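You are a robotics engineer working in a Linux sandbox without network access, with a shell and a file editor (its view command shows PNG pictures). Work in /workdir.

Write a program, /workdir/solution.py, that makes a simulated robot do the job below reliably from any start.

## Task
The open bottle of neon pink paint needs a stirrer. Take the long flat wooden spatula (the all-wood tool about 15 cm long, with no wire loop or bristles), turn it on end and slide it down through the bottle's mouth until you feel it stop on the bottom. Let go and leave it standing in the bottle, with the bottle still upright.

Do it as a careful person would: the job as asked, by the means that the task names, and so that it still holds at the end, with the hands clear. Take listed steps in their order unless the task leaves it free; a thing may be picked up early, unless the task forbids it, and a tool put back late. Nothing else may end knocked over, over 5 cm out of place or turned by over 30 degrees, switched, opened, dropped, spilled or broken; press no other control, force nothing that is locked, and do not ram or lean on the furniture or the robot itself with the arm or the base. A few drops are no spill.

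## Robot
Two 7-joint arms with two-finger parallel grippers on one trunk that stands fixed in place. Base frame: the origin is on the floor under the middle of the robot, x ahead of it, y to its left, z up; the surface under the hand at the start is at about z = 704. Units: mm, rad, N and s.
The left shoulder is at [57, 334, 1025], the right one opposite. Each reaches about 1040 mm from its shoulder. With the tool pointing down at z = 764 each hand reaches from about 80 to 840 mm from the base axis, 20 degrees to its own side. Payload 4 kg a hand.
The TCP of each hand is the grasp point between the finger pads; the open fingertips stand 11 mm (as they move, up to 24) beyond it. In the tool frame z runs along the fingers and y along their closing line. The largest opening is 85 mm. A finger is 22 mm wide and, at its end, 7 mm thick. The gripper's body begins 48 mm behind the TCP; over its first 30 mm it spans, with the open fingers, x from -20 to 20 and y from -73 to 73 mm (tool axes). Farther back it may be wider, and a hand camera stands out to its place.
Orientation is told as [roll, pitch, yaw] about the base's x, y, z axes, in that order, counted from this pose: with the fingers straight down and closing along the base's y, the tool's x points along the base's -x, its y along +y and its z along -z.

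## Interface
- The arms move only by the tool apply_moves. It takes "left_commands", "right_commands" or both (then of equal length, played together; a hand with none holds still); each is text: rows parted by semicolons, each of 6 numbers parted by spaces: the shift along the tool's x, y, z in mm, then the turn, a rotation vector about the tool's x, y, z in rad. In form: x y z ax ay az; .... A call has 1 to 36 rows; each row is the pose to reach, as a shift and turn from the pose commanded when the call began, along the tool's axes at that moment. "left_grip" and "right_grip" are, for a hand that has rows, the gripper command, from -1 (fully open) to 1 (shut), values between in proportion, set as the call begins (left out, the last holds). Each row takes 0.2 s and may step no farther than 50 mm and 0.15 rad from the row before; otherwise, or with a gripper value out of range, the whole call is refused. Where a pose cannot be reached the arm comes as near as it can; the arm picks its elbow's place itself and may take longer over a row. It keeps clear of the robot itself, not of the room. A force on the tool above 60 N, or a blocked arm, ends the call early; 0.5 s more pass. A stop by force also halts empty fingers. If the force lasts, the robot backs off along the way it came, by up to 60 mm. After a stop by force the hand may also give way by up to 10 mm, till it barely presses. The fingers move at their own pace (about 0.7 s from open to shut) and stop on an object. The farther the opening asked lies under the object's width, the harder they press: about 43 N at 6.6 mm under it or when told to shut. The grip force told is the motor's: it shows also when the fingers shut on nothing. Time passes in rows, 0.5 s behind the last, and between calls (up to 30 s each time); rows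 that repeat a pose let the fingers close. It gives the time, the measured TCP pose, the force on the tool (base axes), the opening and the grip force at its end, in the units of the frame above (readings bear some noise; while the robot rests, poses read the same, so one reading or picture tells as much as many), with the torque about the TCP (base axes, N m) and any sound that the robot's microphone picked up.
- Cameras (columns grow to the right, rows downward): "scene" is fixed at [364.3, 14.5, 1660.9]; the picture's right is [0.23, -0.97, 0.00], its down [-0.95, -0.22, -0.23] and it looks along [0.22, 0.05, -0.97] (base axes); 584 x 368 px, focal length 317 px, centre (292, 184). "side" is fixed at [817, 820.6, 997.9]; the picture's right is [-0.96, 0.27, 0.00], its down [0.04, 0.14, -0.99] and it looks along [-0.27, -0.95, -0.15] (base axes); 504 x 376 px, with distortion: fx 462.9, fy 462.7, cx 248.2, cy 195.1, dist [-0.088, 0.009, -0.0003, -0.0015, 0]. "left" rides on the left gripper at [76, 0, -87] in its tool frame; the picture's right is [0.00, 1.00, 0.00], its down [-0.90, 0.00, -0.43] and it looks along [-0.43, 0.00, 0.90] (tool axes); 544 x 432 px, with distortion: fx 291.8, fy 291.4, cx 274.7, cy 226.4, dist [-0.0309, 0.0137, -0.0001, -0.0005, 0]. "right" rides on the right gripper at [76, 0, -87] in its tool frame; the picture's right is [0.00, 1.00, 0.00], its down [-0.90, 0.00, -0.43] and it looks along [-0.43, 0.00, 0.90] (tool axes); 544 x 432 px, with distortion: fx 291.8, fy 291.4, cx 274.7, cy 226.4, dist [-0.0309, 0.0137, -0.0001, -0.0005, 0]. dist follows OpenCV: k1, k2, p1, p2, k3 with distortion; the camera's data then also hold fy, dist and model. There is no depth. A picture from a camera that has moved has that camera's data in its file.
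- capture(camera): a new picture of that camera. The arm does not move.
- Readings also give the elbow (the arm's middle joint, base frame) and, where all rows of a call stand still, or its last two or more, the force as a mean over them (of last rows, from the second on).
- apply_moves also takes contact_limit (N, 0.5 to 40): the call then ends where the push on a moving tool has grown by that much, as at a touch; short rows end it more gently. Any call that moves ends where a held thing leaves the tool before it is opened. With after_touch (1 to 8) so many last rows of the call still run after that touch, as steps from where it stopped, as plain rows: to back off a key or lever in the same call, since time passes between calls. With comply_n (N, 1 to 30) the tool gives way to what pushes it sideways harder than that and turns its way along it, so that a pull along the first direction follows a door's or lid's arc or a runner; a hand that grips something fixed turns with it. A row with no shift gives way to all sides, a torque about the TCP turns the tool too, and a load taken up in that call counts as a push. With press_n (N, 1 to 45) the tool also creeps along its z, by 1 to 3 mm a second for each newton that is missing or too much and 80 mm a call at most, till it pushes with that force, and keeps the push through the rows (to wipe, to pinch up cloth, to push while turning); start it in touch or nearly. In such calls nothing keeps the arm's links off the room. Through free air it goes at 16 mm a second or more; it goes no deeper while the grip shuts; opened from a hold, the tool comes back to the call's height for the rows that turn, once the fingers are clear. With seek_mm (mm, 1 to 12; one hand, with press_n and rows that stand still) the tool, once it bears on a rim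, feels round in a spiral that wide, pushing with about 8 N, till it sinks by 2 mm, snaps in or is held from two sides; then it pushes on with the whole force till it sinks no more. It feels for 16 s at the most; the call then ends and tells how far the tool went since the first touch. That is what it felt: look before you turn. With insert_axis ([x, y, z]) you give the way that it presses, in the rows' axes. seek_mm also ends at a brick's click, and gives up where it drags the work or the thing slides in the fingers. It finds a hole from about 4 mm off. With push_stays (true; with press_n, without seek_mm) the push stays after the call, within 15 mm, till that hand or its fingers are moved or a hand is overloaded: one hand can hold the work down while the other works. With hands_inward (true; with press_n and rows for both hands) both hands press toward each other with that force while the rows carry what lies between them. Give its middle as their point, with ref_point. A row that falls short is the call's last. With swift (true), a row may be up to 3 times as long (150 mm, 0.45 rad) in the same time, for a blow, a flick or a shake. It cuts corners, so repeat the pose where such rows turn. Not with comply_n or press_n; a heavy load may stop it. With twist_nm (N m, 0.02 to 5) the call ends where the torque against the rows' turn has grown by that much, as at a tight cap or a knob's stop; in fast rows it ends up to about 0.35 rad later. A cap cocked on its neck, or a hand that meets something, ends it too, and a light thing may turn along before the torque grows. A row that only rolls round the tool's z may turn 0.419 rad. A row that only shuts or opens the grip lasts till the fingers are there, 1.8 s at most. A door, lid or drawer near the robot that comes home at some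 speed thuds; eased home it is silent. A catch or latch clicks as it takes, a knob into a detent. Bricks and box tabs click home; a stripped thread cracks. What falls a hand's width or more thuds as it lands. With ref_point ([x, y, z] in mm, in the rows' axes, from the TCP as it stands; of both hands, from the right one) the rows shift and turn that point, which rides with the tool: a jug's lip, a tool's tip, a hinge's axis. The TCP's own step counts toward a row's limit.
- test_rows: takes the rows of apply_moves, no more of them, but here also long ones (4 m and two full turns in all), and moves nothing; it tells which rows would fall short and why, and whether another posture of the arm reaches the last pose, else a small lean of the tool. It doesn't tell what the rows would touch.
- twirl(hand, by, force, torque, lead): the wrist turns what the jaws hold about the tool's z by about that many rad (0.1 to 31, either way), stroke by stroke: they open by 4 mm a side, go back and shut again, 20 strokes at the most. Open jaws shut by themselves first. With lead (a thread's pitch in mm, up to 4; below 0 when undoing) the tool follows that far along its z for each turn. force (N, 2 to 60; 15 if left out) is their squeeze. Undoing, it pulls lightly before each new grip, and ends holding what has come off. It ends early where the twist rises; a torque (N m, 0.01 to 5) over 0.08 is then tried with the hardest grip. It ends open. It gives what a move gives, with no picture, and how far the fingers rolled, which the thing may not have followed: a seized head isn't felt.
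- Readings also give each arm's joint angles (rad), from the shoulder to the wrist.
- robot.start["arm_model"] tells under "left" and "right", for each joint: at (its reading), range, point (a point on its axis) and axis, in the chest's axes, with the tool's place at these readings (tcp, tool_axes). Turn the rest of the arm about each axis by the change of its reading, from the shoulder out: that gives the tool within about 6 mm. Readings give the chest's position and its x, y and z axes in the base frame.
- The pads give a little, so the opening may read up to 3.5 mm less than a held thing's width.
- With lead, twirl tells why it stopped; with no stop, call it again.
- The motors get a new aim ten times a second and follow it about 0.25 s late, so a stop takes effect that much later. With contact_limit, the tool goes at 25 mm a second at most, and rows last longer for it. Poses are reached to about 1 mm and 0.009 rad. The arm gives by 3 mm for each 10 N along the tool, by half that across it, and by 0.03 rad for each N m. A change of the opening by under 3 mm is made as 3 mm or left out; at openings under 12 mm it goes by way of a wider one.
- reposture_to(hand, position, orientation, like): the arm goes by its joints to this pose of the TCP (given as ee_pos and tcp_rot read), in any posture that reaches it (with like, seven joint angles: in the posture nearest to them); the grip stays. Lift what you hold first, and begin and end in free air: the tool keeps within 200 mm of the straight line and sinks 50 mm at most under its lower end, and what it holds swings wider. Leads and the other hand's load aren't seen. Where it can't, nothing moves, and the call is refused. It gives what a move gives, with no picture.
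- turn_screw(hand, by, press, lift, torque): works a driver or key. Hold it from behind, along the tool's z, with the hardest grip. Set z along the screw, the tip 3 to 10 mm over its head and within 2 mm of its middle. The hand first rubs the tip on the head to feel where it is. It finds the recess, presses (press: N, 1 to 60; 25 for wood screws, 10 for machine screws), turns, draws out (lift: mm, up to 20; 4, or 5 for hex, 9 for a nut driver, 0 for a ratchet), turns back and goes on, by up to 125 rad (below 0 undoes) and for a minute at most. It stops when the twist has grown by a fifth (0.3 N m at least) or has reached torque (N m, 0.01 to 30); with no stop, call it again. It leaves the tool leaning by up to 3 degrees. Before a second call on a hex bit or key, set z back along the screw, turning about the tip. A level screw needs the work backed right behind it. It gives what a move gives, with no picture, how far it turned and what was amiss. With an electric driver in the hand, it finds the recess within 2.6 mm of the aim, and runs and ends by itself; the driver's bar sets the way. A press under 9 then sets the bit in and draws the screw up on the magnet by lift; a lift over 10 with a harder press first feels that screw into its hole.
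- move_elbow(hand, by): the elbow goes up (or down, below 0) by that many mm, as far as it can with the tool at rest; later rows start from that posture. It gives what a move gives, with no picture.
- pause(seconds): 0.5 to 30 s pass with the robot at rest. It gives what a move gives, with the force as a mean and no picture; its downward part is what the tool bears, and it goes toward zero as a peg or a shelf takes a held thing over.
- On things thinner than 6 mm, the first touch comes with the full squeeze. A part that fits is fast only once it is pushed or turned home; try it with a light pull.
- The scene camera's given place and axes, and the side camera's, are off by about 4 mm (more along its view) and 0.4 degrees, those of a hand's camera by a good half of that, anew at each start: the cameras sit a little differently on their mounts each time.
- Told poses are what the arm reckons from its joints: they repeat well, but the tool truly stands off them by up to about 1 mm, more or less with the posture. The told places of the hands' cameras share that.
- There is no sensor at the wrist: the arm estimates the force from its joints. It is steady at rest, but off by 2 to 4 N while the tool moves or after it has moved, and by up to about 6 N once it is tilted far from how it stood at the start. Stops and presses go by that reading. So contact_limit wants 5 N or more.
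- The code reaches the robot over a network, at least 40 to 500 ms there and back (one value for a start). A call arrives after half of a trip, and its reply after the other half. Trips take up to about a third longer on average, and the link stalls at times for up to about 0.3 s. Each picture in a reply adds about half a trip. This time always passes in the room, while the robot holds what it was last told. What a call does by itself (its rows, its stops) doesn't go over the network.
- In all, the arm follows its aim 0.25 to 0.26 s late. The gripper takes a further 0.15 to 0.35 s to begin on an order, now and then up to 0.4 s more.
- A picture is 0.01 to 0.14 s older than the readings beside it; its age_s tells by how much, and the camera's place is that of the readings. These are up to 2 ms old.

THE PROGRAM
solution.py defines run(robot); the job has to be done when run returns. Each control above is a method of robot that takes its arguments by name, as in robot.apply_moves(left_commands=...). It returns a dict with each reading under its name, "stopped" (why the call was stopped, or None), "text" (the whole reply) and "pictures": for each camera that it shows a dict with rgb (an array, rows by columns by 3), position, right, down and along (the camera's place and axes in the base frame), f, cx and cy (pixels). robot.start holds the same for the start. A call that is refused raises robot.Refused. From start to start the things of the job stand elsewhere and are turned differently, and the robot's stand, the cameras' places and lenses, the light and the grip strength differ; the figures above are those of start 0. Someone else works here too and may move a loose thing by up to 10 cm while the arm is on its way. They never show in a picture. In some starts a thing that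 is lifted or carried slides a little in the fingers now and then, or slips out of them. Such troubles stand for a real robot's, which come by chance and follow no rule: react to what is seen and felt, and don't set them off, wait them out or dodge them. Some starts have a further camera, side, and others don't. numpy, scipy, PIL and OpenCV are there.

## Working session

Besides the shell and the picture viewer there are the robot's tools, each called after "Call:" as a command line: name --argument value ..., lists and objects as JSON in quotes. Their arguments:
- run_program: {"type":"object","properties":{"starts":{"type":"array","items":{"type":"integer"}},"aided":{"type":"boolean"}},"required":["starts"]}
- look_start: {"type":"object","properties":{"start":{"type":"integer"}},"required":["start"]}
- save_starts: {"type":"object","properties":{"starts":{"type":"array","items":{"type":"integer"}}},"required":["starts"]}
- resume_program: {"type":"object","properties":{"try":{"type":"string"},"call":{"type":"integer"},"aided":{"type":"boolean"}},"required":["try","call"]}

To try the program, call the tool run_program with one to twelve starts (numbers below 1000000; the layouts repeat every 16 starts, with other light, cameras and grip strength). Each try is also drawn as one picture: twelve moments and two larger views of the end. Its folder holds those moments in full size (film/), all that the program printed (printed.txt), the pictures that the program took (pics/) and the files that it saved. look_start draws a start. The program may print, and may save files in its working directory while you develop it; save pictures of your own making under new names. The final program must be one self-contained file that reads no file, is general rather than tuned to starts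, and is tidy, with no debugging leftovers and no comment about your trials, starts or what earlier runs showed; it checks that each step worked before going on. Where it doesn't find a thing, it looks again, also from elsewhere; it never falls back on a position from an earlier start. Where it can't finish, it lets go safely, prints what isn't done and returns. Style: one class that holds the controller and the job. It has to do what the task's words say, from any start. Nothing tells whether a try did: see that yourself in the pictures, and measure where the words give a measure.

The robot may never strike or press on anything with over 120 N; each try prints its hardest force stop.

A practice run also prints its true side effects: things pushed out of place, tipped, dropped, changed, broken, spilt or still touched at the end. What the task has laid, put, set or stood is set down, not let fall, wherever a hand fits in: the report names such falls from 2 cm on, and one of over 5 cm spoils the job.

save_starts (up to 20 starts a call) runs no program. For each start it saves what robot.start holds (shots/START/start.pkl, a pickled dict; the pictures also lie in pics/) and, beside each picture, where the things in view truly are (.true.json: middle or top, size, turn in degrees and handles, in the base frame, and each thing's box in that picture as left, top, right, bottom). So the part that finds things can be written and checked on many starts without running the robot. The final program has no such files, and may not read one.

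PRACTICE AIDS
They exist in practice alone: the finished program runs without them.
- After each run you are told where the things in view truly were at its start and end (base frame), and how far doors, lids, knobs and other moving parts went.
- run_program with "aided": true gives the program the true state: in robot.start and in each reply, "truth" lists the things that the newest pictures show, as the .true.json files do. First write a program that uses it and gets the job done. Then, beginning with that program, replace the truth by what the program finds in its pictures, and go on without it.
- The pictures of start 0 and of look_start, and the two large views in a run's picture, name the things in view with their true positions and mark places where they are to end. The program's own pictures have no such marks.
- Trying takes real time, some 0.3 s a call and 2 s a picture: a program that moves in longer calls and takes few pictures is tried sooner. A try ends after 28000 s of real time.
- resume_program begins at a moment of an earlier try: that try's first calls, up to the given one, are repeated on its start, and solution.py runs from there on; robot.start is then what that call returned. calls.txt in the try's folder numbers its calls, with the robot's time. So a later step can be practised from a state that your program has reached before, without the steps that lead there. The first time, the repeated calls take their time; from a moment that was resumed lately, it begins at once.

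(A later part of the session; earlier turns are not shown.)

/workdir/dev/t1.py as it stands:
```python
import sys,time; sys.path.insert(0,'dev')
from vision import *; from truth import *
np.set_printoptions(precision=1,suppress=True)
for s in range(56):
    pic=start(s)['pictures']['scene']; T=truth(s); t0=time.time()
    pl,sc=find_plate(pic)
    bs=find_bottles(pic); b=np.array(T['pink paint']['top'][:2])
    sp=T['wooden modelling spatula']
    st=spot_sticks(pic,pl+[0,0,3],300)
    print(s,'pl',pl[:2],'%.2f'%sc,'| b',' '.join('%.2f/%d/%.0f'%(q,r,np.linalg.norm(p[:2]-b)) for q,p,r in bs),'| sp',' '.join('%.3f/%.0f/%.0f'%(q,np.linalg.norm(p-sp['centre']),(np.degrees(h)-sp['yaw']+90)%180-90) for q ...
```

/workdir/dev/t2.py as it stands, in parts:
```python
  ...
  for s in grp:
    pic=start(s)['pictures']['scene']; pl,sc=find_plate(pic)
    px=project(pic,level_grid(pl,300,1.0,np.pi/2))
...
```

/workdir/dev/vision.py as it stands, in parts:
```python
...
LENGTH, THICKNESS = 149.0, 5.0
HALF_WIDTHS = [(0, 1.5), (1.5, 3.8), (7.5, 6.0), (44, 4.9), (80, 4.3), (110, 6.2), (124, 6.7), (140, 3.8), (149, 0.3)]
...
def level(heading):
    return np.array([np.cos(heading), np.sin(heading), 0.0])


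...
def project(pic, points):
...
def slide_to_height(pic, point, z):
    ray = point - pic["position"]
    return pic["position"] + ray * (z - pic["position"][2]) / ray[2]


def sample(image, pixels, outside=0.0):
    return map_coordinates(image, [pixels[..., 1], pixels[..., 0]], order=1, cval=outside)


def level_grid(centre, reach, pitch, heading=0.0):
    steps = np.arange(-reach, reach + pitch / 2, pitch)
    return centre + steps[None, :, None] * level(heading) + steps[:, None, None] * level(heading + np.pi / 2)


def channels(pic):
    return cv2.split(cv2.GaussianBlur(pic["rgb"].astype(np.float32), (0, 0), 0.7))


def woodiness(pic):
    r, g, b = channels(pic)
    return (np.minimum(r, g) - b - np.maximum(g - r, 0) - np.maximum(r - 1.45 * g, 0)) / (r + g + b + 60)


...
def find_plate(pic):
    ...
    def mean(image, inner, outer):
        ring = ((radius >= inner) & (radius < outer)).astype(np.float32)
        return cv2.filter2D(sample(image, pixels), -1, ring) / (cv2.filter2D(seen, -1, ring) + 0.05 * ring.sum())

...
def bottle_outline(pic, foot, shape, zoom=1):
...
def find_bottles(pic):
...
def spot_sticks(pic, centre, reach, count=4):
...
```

View /workdir/dev/t.png

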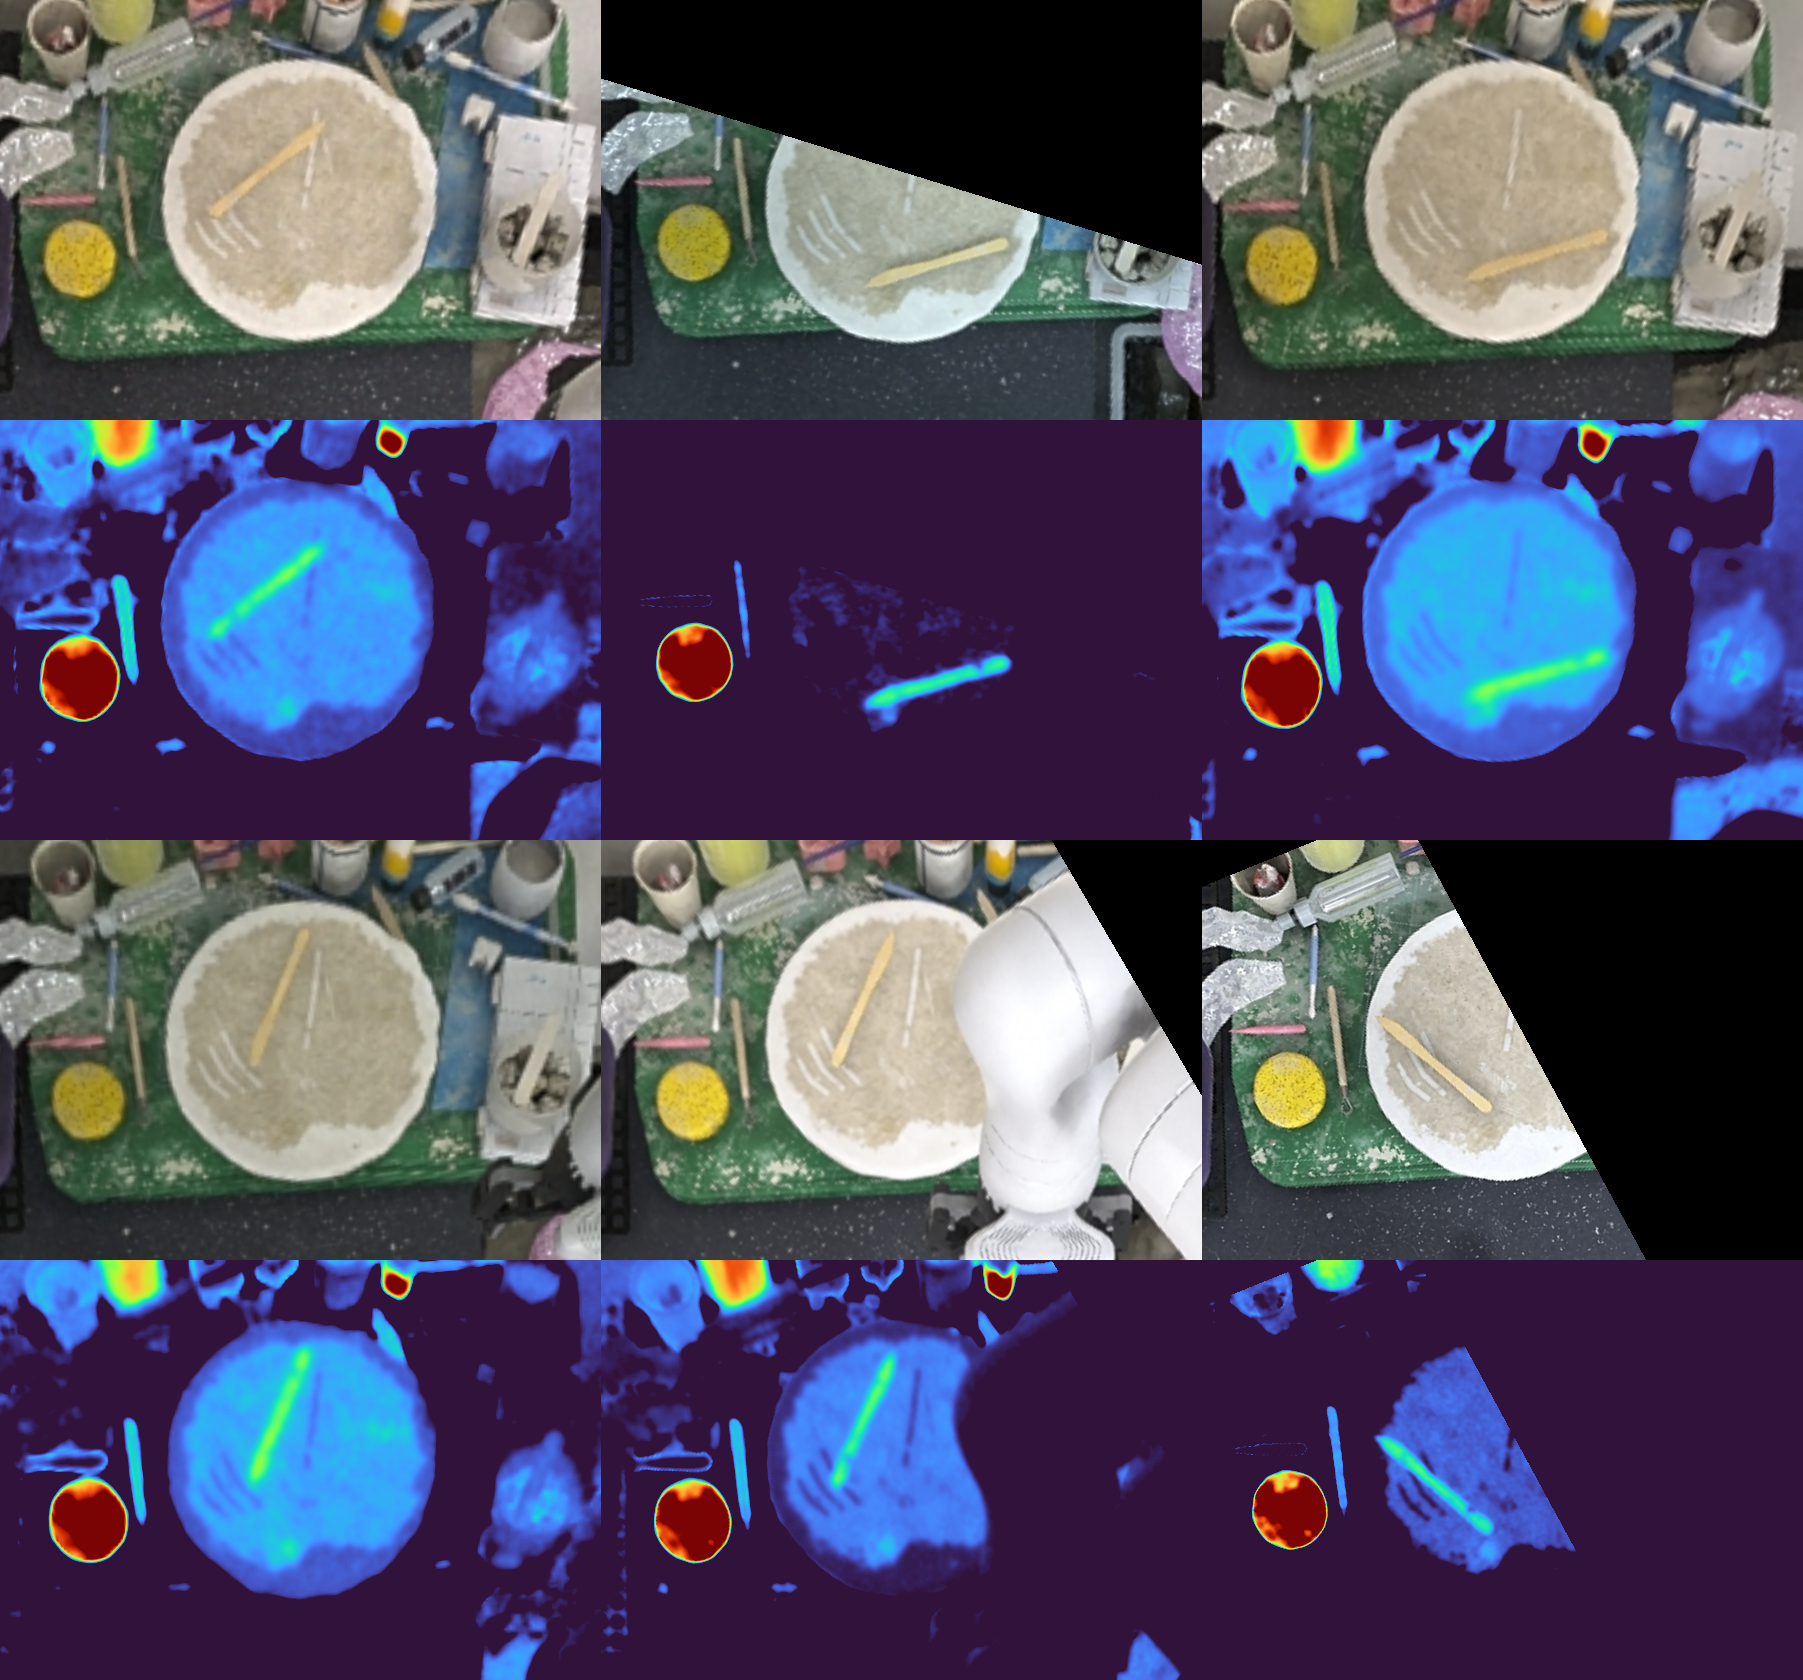

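```bash
cd /workdir; python3 - <<'E'
s=open('dev/vision.py').read()
s=s.replace('''    return cv2.split(cv2.GaussianBlur(pic["rgb"].astype(np.float32), (0, 0), 0.7))
''','''    rgb = cv2.GaussianBlur(pic["rgb"].astype(np.float32), (0, 0), 0.7)
    pixels = rgb[::3, ::3].reshape(-1, 3)
    pixels = pixels[pixels.max(1) < 250]
    white = np.median(pixels[pixels.min(1) >= np.percentile(pixels.min(1), 95)], axis=0)
    return cv2.split(rgb * np.clip(white.mean() / white, 0.9, 1.1))
''')
s=s.replace('''    return (np.minimum(r, g) - b - np.maximum(g - r, 0) - np.maximum(r - 1.45 * g, 0)) / (r + g + b + 60)
''','''    yellow = np.minimum(r, g) - b - np.maximum(g - r, 0) - np.maximum(r - 1.45 * g, 0)
    return np.maximum(yellow / (r + g + b + 60), 0.015)
''')
s+='''

def spatula_edge():
    knots = np.array(HALF_WIDTHS, float)
    along = np.concatenate([np.arange(0.5, 10, 1.0), np.arange(10, 125, 4.0), np.arange(126, LENGTH - 2, 1.5)])
    half = np.interp(along, *knots.T)
    slope = (np.interp(along + 0.5, *knots.T) - np.interp(along - 0.5, *knots.T))
    normal = np.stack([-slope, np.ones_like(slope)], 1) / np.hypot(slope, 1)[:, None]
    points = np.stack([along - LENGTH / 2, half], 1)
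    butt = np.array([[-LENGTH / 2, side] for side in (-1.5, -0.5, 0.5, 1.5)])
    return np.vstack([points, points * [1, -1], butt]), np.vstack([normal, normal * [1, -1], np.tile([-1.0, 0.0], (4, 1))])


EDGE_POINTS, EDGE_NORMALS = spatula_edge()


def edge_match(pic, wood, centre, axis, across, gap=1.2):
    plane = np.array([axis, across])
    gap *= max(1.0, np.linalg.norm(centre - pic["position"]) / pic["f"] / 0.7)
    inside = sample(wood, project(pic, centre + (EDGE_POINTS - gap * EDGE_NORMALS) @ plane))
    outside = sample(wood, project(pic, centre + (EDGE_POINTS + gap * EDGE_NORMALS) @ plane))
    return np.tanh((inside - outside) / 0.06).mean()


def climb(score, start, steps):
    start = np.array(start, float)
    fit = minimize(lambda x: -score(x), start, method="Nelder-Mead",
                   options={"initial_simplex": np.vstack([start, start + np.diag(steps)]), "xatol": 0.05, "fatol": 1e-4})
    return -fit.fun, fit.x


def fit_lying(pic, centre, heading):
    wood = woodiness(pic)
    fits = []
    for turn in (heading, heading + np.pi):
        def place(x):
            direction = turn + x[3] / 100
            middle = centre + x[0] * level(turn) + x[1] * level(turn + np.pi / 2)
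            return slide_to_height(pic, middle, centre[2] + x[2]), level(direction), level(direction + np.pi / 2)
        x = np.zeros(4)
        for gap in (3.0, 1.2):
            quality, x = climb(lambda x: edge_match(pic, wood, *place(x), gap), x, np.array([2, 1, 3, 1]) * gap)
        fits.append((quality, *place(x)[:2]))
    return sorted(fits, key=lambda fit: -fit[0])
'''
open('dev/vision.py','w').write(s)
E
python3 dev/t1.py | cut -d'|' -f1,3 | paste - - ; cat > dev/t3.py <<'E'
import sys,time,pickle; sys.path.insert(0,'dev')
from vision import *
np.set_printoptions(precision=2,suppress=True)
for f in ['002_start2/a1','002_start2/a2','002_start2/a3','003_start2/a1','003_start2/a3']:
    pic=pickle.load(open(f'runs/{f}.pkl','rb'))[0]; t0=time.time()
    st=spot_sticks(pic,np.array([770,100,783.]),200)
    print(f,[(round(q,3),p) for q,p,h in st[:2]])
    for q,c,a in fit_lying(pic,*st[0][1:]): print('    ',round(q,3),c,np.degrees(np.arctan2(a[1],a[0])).round(2),time.time()-t0)
E
python3 dev/t3.py
```

```text
0 pl [825. 145.] 0.87 | sp 0.030/5/1 0.022/227/-31 0.021/296/-43 0.5s 	1 pl [825. 195.] 0.85 | sp 0.051/283/-19 0.038/2/1 0.020/155/-31 0.4s 
2 pl [780. 100.] 0.89 | sp 0.034/5/1 0.034/318/17 0.022/184/1 0.3s 	3 pl [775. 195.] 0.84 | sp 0.038/3/-2 0.023/397/-34 0.021/240/-50 0.3s 
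4 pl [825. 195.] 0.88 | sp 0.038/6/1 0.031/374/21 0.019/232/5 0.3s 	5 pl [780. 145.] 0.85 | sp 0.037/9/1 0.014/323/73 0.010/46/-7 0.3s 
6 pl [880.  95.] 0.87 | sp 0.036/13/0 0.030/328/-24 0.020/169/-40 0.4s 	7 pl [830. 140.] 0.86 | sp 0.035/9/2 0.030/375/6 0.015/239/-10 0.3s 
8 pl [830.  90.] 0.85 | sp 0.036/4/4 0.024/304/52 0.012/54/-8 0.3s 	9 pl [780. 135.] 0.84 | sp 0.039/14/2 0.026/315/-14 0.019/159/-30 0.3s 
10 pl [830. 195.] 0.83 | sp 0.039/5/-1 0.034/375/-89 0.022/250/79 0.3s 	11 pl [780. 150.] 0.86 | sp 0.031/379/62 0.029/10/2 0.022/232/46 0.4s 
12 pl [820. 150.] 0.86 | sp 0.035/1/3 0.024/142/23 0.019/263/63 0.4s 	13 pl [875. 100.] 0.85 | sp 0.031/4/-1 0.024/202/-81 0.015/344/-65 0.3s 
14 pl [820.  95.] 0.83 | sp 0.040/10/2 0.023/94/42 0.021/239/-18 0.3s 	15 pl [835. 200.] 0.83 | sp 0.032/7/2 0.023/325/-2 0.020/188/-18 0.4s 
16 pl [835. 145.] 0.91 | sp 0.032/7/1 0.025/295/-43 0.021/132/-59 0.4s 	17 pl [830. 195.] 0.86 | sp 0.046/286/-19 0.038/1/1 0.019/148/-31 0.4s 
18 pl [780.  95.] 0.89 | sp 0.035/3/1 0.032/324/17 0.025/191/1 0.4s 	19 pl [780. 195.] 0.89 | sp 0.032/11/3 0.027/392/-33 0.022/235/-49 0.4s 
20 pl [830. 190.] 0.87 | sp 0.035/7/1 0.020/230/5 0.014/394/25 0.4s 	21 pl [780. 150.] 0.84 | sp 0.039/7/1 0.022/187/61 0.019/317/77 0.4s 
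22 pl [870. 100.] 0.77 | sp 0.036/6/0 0.017/147/-40 0.017/334/-20 0.4s 	23 pl [825. 150.] 0.81 | sp 0.030/6/2 0.029/366/6 0.023/241/-10 0.4s 
24 pl [835.  95.] 0.84 | sp 0.033/14/0 0.026/182/40 0.017/313/-56 0.4s 	25 pl [785. 150.] 0.86 | sp 0.032/14/2 0.022/303/-14 0.019/139/-30 0.4s 
26 pl [820. 195.] 0.86 | sp 0.050/369/87 0.030/7/-1 0.016/253/75 0.4s 	27 pl [775. 145.] 0.89 | sp 0.031/388/62 0.026/2/2 0.021/190/70 0.4s 
28 pl [825. 150.] 0.89 | sp 0.041/270/35 0.022/267/51 0.022/8/3 0.4s 	29 pl [880. 100.] 0.86 | sp 0.025/11/-1 0.023/207/-81 0.023/287/-57 0.4s 
30 pl [825. 100.] 0.86 | sp 0.035/7/2 0.026/90/42 0.024/265/14 0.4s 	31 pl [825. 200.] 0.88 | sp 0.035/5/2 0.026/248/10 0.021/322/-2 0.4s 
32 pl [830. 150.] 0.83 | sp 0.039/3/1 0.023/211/89 0.021/293/-43 0.4s 	33 pl [820. 200.] 0.55 | sp 0.038/6/1 0.026/201/-63 0.023/290/-15 0.4s 
34 pl [780.  95.] 0.85 | sp 0.037/4/1 0.033/323/13 0.021/192/1 0.4s 	35 pl [780. 200.] 0.84 | sp 0.043/383/-38 0.035/4/2 0.019/232/-50 0.4s 
36 pl [825. 200.] 0.89 | sp 0.037/5/1 0.020/218/5 0.013/389/25 0.4s 	37 pl [785. 150.] 0.82 | sp 0.032/310/73 0.028/7/1 0.012/305/81 0.4s 
38 pl [875. 100.] 0.86 | sp 0.034/320/-24 0.034/8/0 0.021/167/-40 0.4s 	39 pl [825. 140.] 0.87 | sp 0.032/8/2 0.023/260/18 0.021/380/6 0.3s 
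40 pl [830.  90.] 0.84 | sp 0.035/8/0 0.025/309/56 0.013/65/-4 0.4s 	41 pl [770. 150.] 0.88 | sp 0.027/9/2 0.025/299/-14 0.023/210/-10 0.4s 
42 pl [825. 200.] 0.83 | sp 0.034/2/-1 0.029/370/-89 0.021/257/-69 0.3s 	43 pl [775. 150.] 0.87 | sp 0.034/381/62 0.028/2/2 0.020/234/46 0.4s 
44 pl [815. 145.] 0.84 | sp 0.046/275/35 0.028/8/3 0.018/233/-73 0.3s 	45 pl [880.  95.] 0.85 | sp 0.029/7/-1 0.024/210/-81 0.016/356/-61 0.3s 
46 pl [825.  95.] 0.83 | sp 0.042/8/2 0.016/101/42 0.015/255/58 0.3s 	47 pl [835. 205.] 0.87 | sp 0.032/8/2 0.028/320/-2 0.023/177/-18 0.4s 
48 pl [825. 140.] 0.88 | sp 0.030/6/1 0.030/298/-43 0.024/221/-39 0.3s 	49 pl [825. 200.] 0.86 | sp 0.040/4/1 0.039/284/-19 0.019/148/-31 0.4s 
50 pl [770.  95.] 0.83 | sp 0.037/11/1 0.031/325/17 0.023/188/1 0.4s 	51 pl [775. 205.] 0.85 | sp 0.029/8/-2 0.029/384/-34 0.022/168/-26 0.4s 
52 pl [820. 190.] 0.86 | sp 0.038/13/1 0.025/380/21 0.019/237/5 0.4s 	53 pl [780. 150.] 0.85 | sp 0.038/5/1 0.030/315/77 0.014/312/81 0.3s 
54 pl [875. 105.] 0.86 | sp 0.039/15/0 0.020/213/-4 0.013/152/72 0.4s 	55 pl [820. 150.] 0.86 | sp 0.035/5/2 0.033/362/2 0.015/237/-10 0.4s 
002_start2/a1 [(np.float32(0.043), array([753.57, 112.41, 783.  ])), (np.float32(0.014), array([961.57, 166.49, 783.  ]))]
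     0.504 [758.86 111.73 786.06] -8.33 0.24580836296081543
     0.441 [752.17 112.85 784.77] 171.8 0.24602174758911133
002_start2/a2 [(np.float32(0.045), array([753.57, 112.41, 783.  ])), (np.float32(0.014), array([944., 192., 783.]))]
     0.51 [758.05 111.63 787.67] -8.36 0.23561692237854004
     0.438 [749.71 112.93 788.82] 171.66 0.2358250617980957
002_start2/a3 [(np.float32(0.045), array([753.57, 112.41, 783.  ])), (np.float32(0.013), array([811.76, 100.51, 783.  ]))]
     0.581 [758.79 111.26 786.92] -8.43 0.2281496524810791
     0.484 [752.87 112.08 787.16] 171.51 0.22839689254760742
003_start2/a1 [(np.float32(0.046), array([753.57, 112.41, 783.  ])), (np.float32(0.012), array([823.77, 102.88, 783.  ]))]
     0.553 [757.84 111.46 786.41] -8.4 0.23445582389831543
     0.462 [749.69 112.74 786.7 ] 171.62 0.23463797569274902
003_start2/a3 [(np.float32(0.05), array([761.49, 111.29, 783.  ])), (np.float32(0.013), array([703.81, 123.14, 783.  ]))]
     0.555 [757.93 112.17 786.89] -8.61 0.2150406837463379
     0.475 [749.97 113.39 786.63] 171.33 0.21524548530578613
```

```bash
cd /workdir; cat > dev/t4.py <<'E'
import sys,time,pickle; sys.path.insert(0,'dev')
from vision import *; from truth import *
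np.set_printoptions(precision=2,suppress=True,linewidth=200)
h=np.radians(-8.4); u=level(h); v=level(h+np.pi/2)
for f in ['002_start2/a2','003_start2/a1']:
    pic=pickle.load(open(f'runs/{f}.pkl','rb'))[0]
    r,g,b=channels(pic); w=(g-b)/(r+g+b+60)
    A=np.arange(-80,80,0.1); B=np.arange(-12,12,0.1)
    G=np.array([757,111.6,785.])+A[None,:,None]*u+B[:,None,None]*v
    W=sample(w,project(pic,G)); th=(np.median(W[100:140,300:1300])+np.median(W[:20]))/2
    M=W>th; xs=np.where(M[60:180].any(0))[0]; a0=A[xs[0]]; print(f,'ends',a0,A[xs[-1]],th)
    for d in (0.5,1,2,4,7,10,15,25,44,60,70,80,90,100,110,118,124,130,135,140,143,146):
        i=int(round((a0+d+80)/0.1)); ys=np.where(M[30:210,i])[0]+30
        if len(ys): print('  ',d,B[ys[0]].round(1),B[ys[-1]].round(1),end=';')
    print()
ims=[]
for s in(0,2,11):
    pic=start(s)['pictures']['scene']; pl,sc=find_plate(pic); c=pl*[1,1,0]+[-150,-150,704]
    px=project(pic,level_grid(c,450,1.5,np.pi/2))
    im=np.dstack([sample(pic['rgb'][:,:,k].astype(float),px) for k in (2,1,0)]); im=np.uint8(255*(im/255)**0.6)
    for k in range(-600,400,100):
        x=int((k+150+450)/1.5); cv2.line(im,(x,0),(x,600),(0,255,255),1); cv2.putText(im,str(k),(x+2,12),0,0.4,(0,255,255))
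        y=int((450-(k+150))/1.5); cv2.line(im,(0,y),(600,y),(0,255,255),1); cv2.putText(im,str(k),(2,y-2),0,0.4,(0,255,255))
    ims.append(im)
row2=[]
for f in['002_start2/b3','004_start2/a4','004_start2/a8']:
    pic=pickle.load(open(f'runs/{f}.pkl','rb'))[0]; bs=find_bottles(pic); print(f,bs)
    q,p,_=max(bs,key=lambda b:b[0]); m=bottle_outline(pic,p,pic['rgb'].shape[:2]); im=pic['rgb'][:,:,::-1].copy()
    ys,xs=np.where(m); cy,cx=int(ys.mean()),int(xs.mean()); y0=max(cy-150,0); x0=max(cx-150,0)
    im=cv2.resize(im[y0:y0+300,x0:x0+300],(601,601)); mm=cv2.resize(m[y0:y0+300,x0:x0+300].astype(np.uint8),(601,601),interpolation=0)
    cv2.drawContours(im,cv2.findContours(mm,0,1)[0],-1,(0,255,0),1); row2.append(im)
cv2.imwrite('dev/t.png',np.vstack([np.hstack(ims),np.hstack(row2)]))
E
python3 dev/t4.py
```

```text
002_start2/a2 ends -72.70000000000041 72.79999999999131 0.057229433
   0.5 -2.3 2.7;   1 -3.1 3.6;   2 -3.9 4.4;   4 -4.6 5.2;   7 -5.6 6.1;   10 -5.9 6.7;   15 -6.1 6.7;   25 -5.4 1.8;   44 -5.2 5.6;   60 -5.2 5.1;   70 -5.1 5.2;   80 -4.9 5.2;   90 -4.8 6.0;   100 -5.9 7.0;   110 -2.9 7.6;   118 -6.1 8.0;   124 -6.1 7.7;   130 -5.8 6.2;   135 -5.3 5.5;   140 -2.9 3.7;   143 -3.0 1.0;
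003_start2/a1 ends -73.10000000000039 72.49999999999133 0.056778863
   0.5 -2.0 2.4;   1 -3.2 3.5;   2 -4.0 4.4;   4 -4.8 5.1;   7 -5.9 6.0;   10 -6.2 6.8;   15 -6.2 6.3;   25 -5.8 2.1;   44 -5.5 5.1;   60 -5.3 4.8;   70 -5.2 4.8;   80 -5.2 4.8;   90 -4.9 5.8;   100 -5.9 6.6;   110 -3.1 7.2;   118 -6.4 7.9;   124 -6.1 7.4;   130 -5.9 6.0;   135 -5.5 5.2;   140 -3.2 3.4;   143 -3.3 0.8;
002_start2/b3 [(np.float64(0.9060778652504868), array([ 476.17, -115.08,  704.  ]), np.float64(255.0))]
004_start2/a4 [(np.float64(0.9485605500110559), array([ 476.45, -111.14,  704.  ]), np.float64(238.0)), (np.float64(0.493094998645541), array([ 812.68, -823.58,  704.  ]), np.float64(108.0)), (np.float64(0.2537067390990918), array([ 897.66, -678.85,  704.  ]), np.float64(102.0))]
004_start2/a8 [(np.float64(0.9241169614932996), array([ 475.89, -110.85,  704.  ]), np.float64(243.0)), (np.float64(0.3874920622276025), array([ 739.16, -686.63,  704.  ]), np.float64(104.80000000000001))]
```

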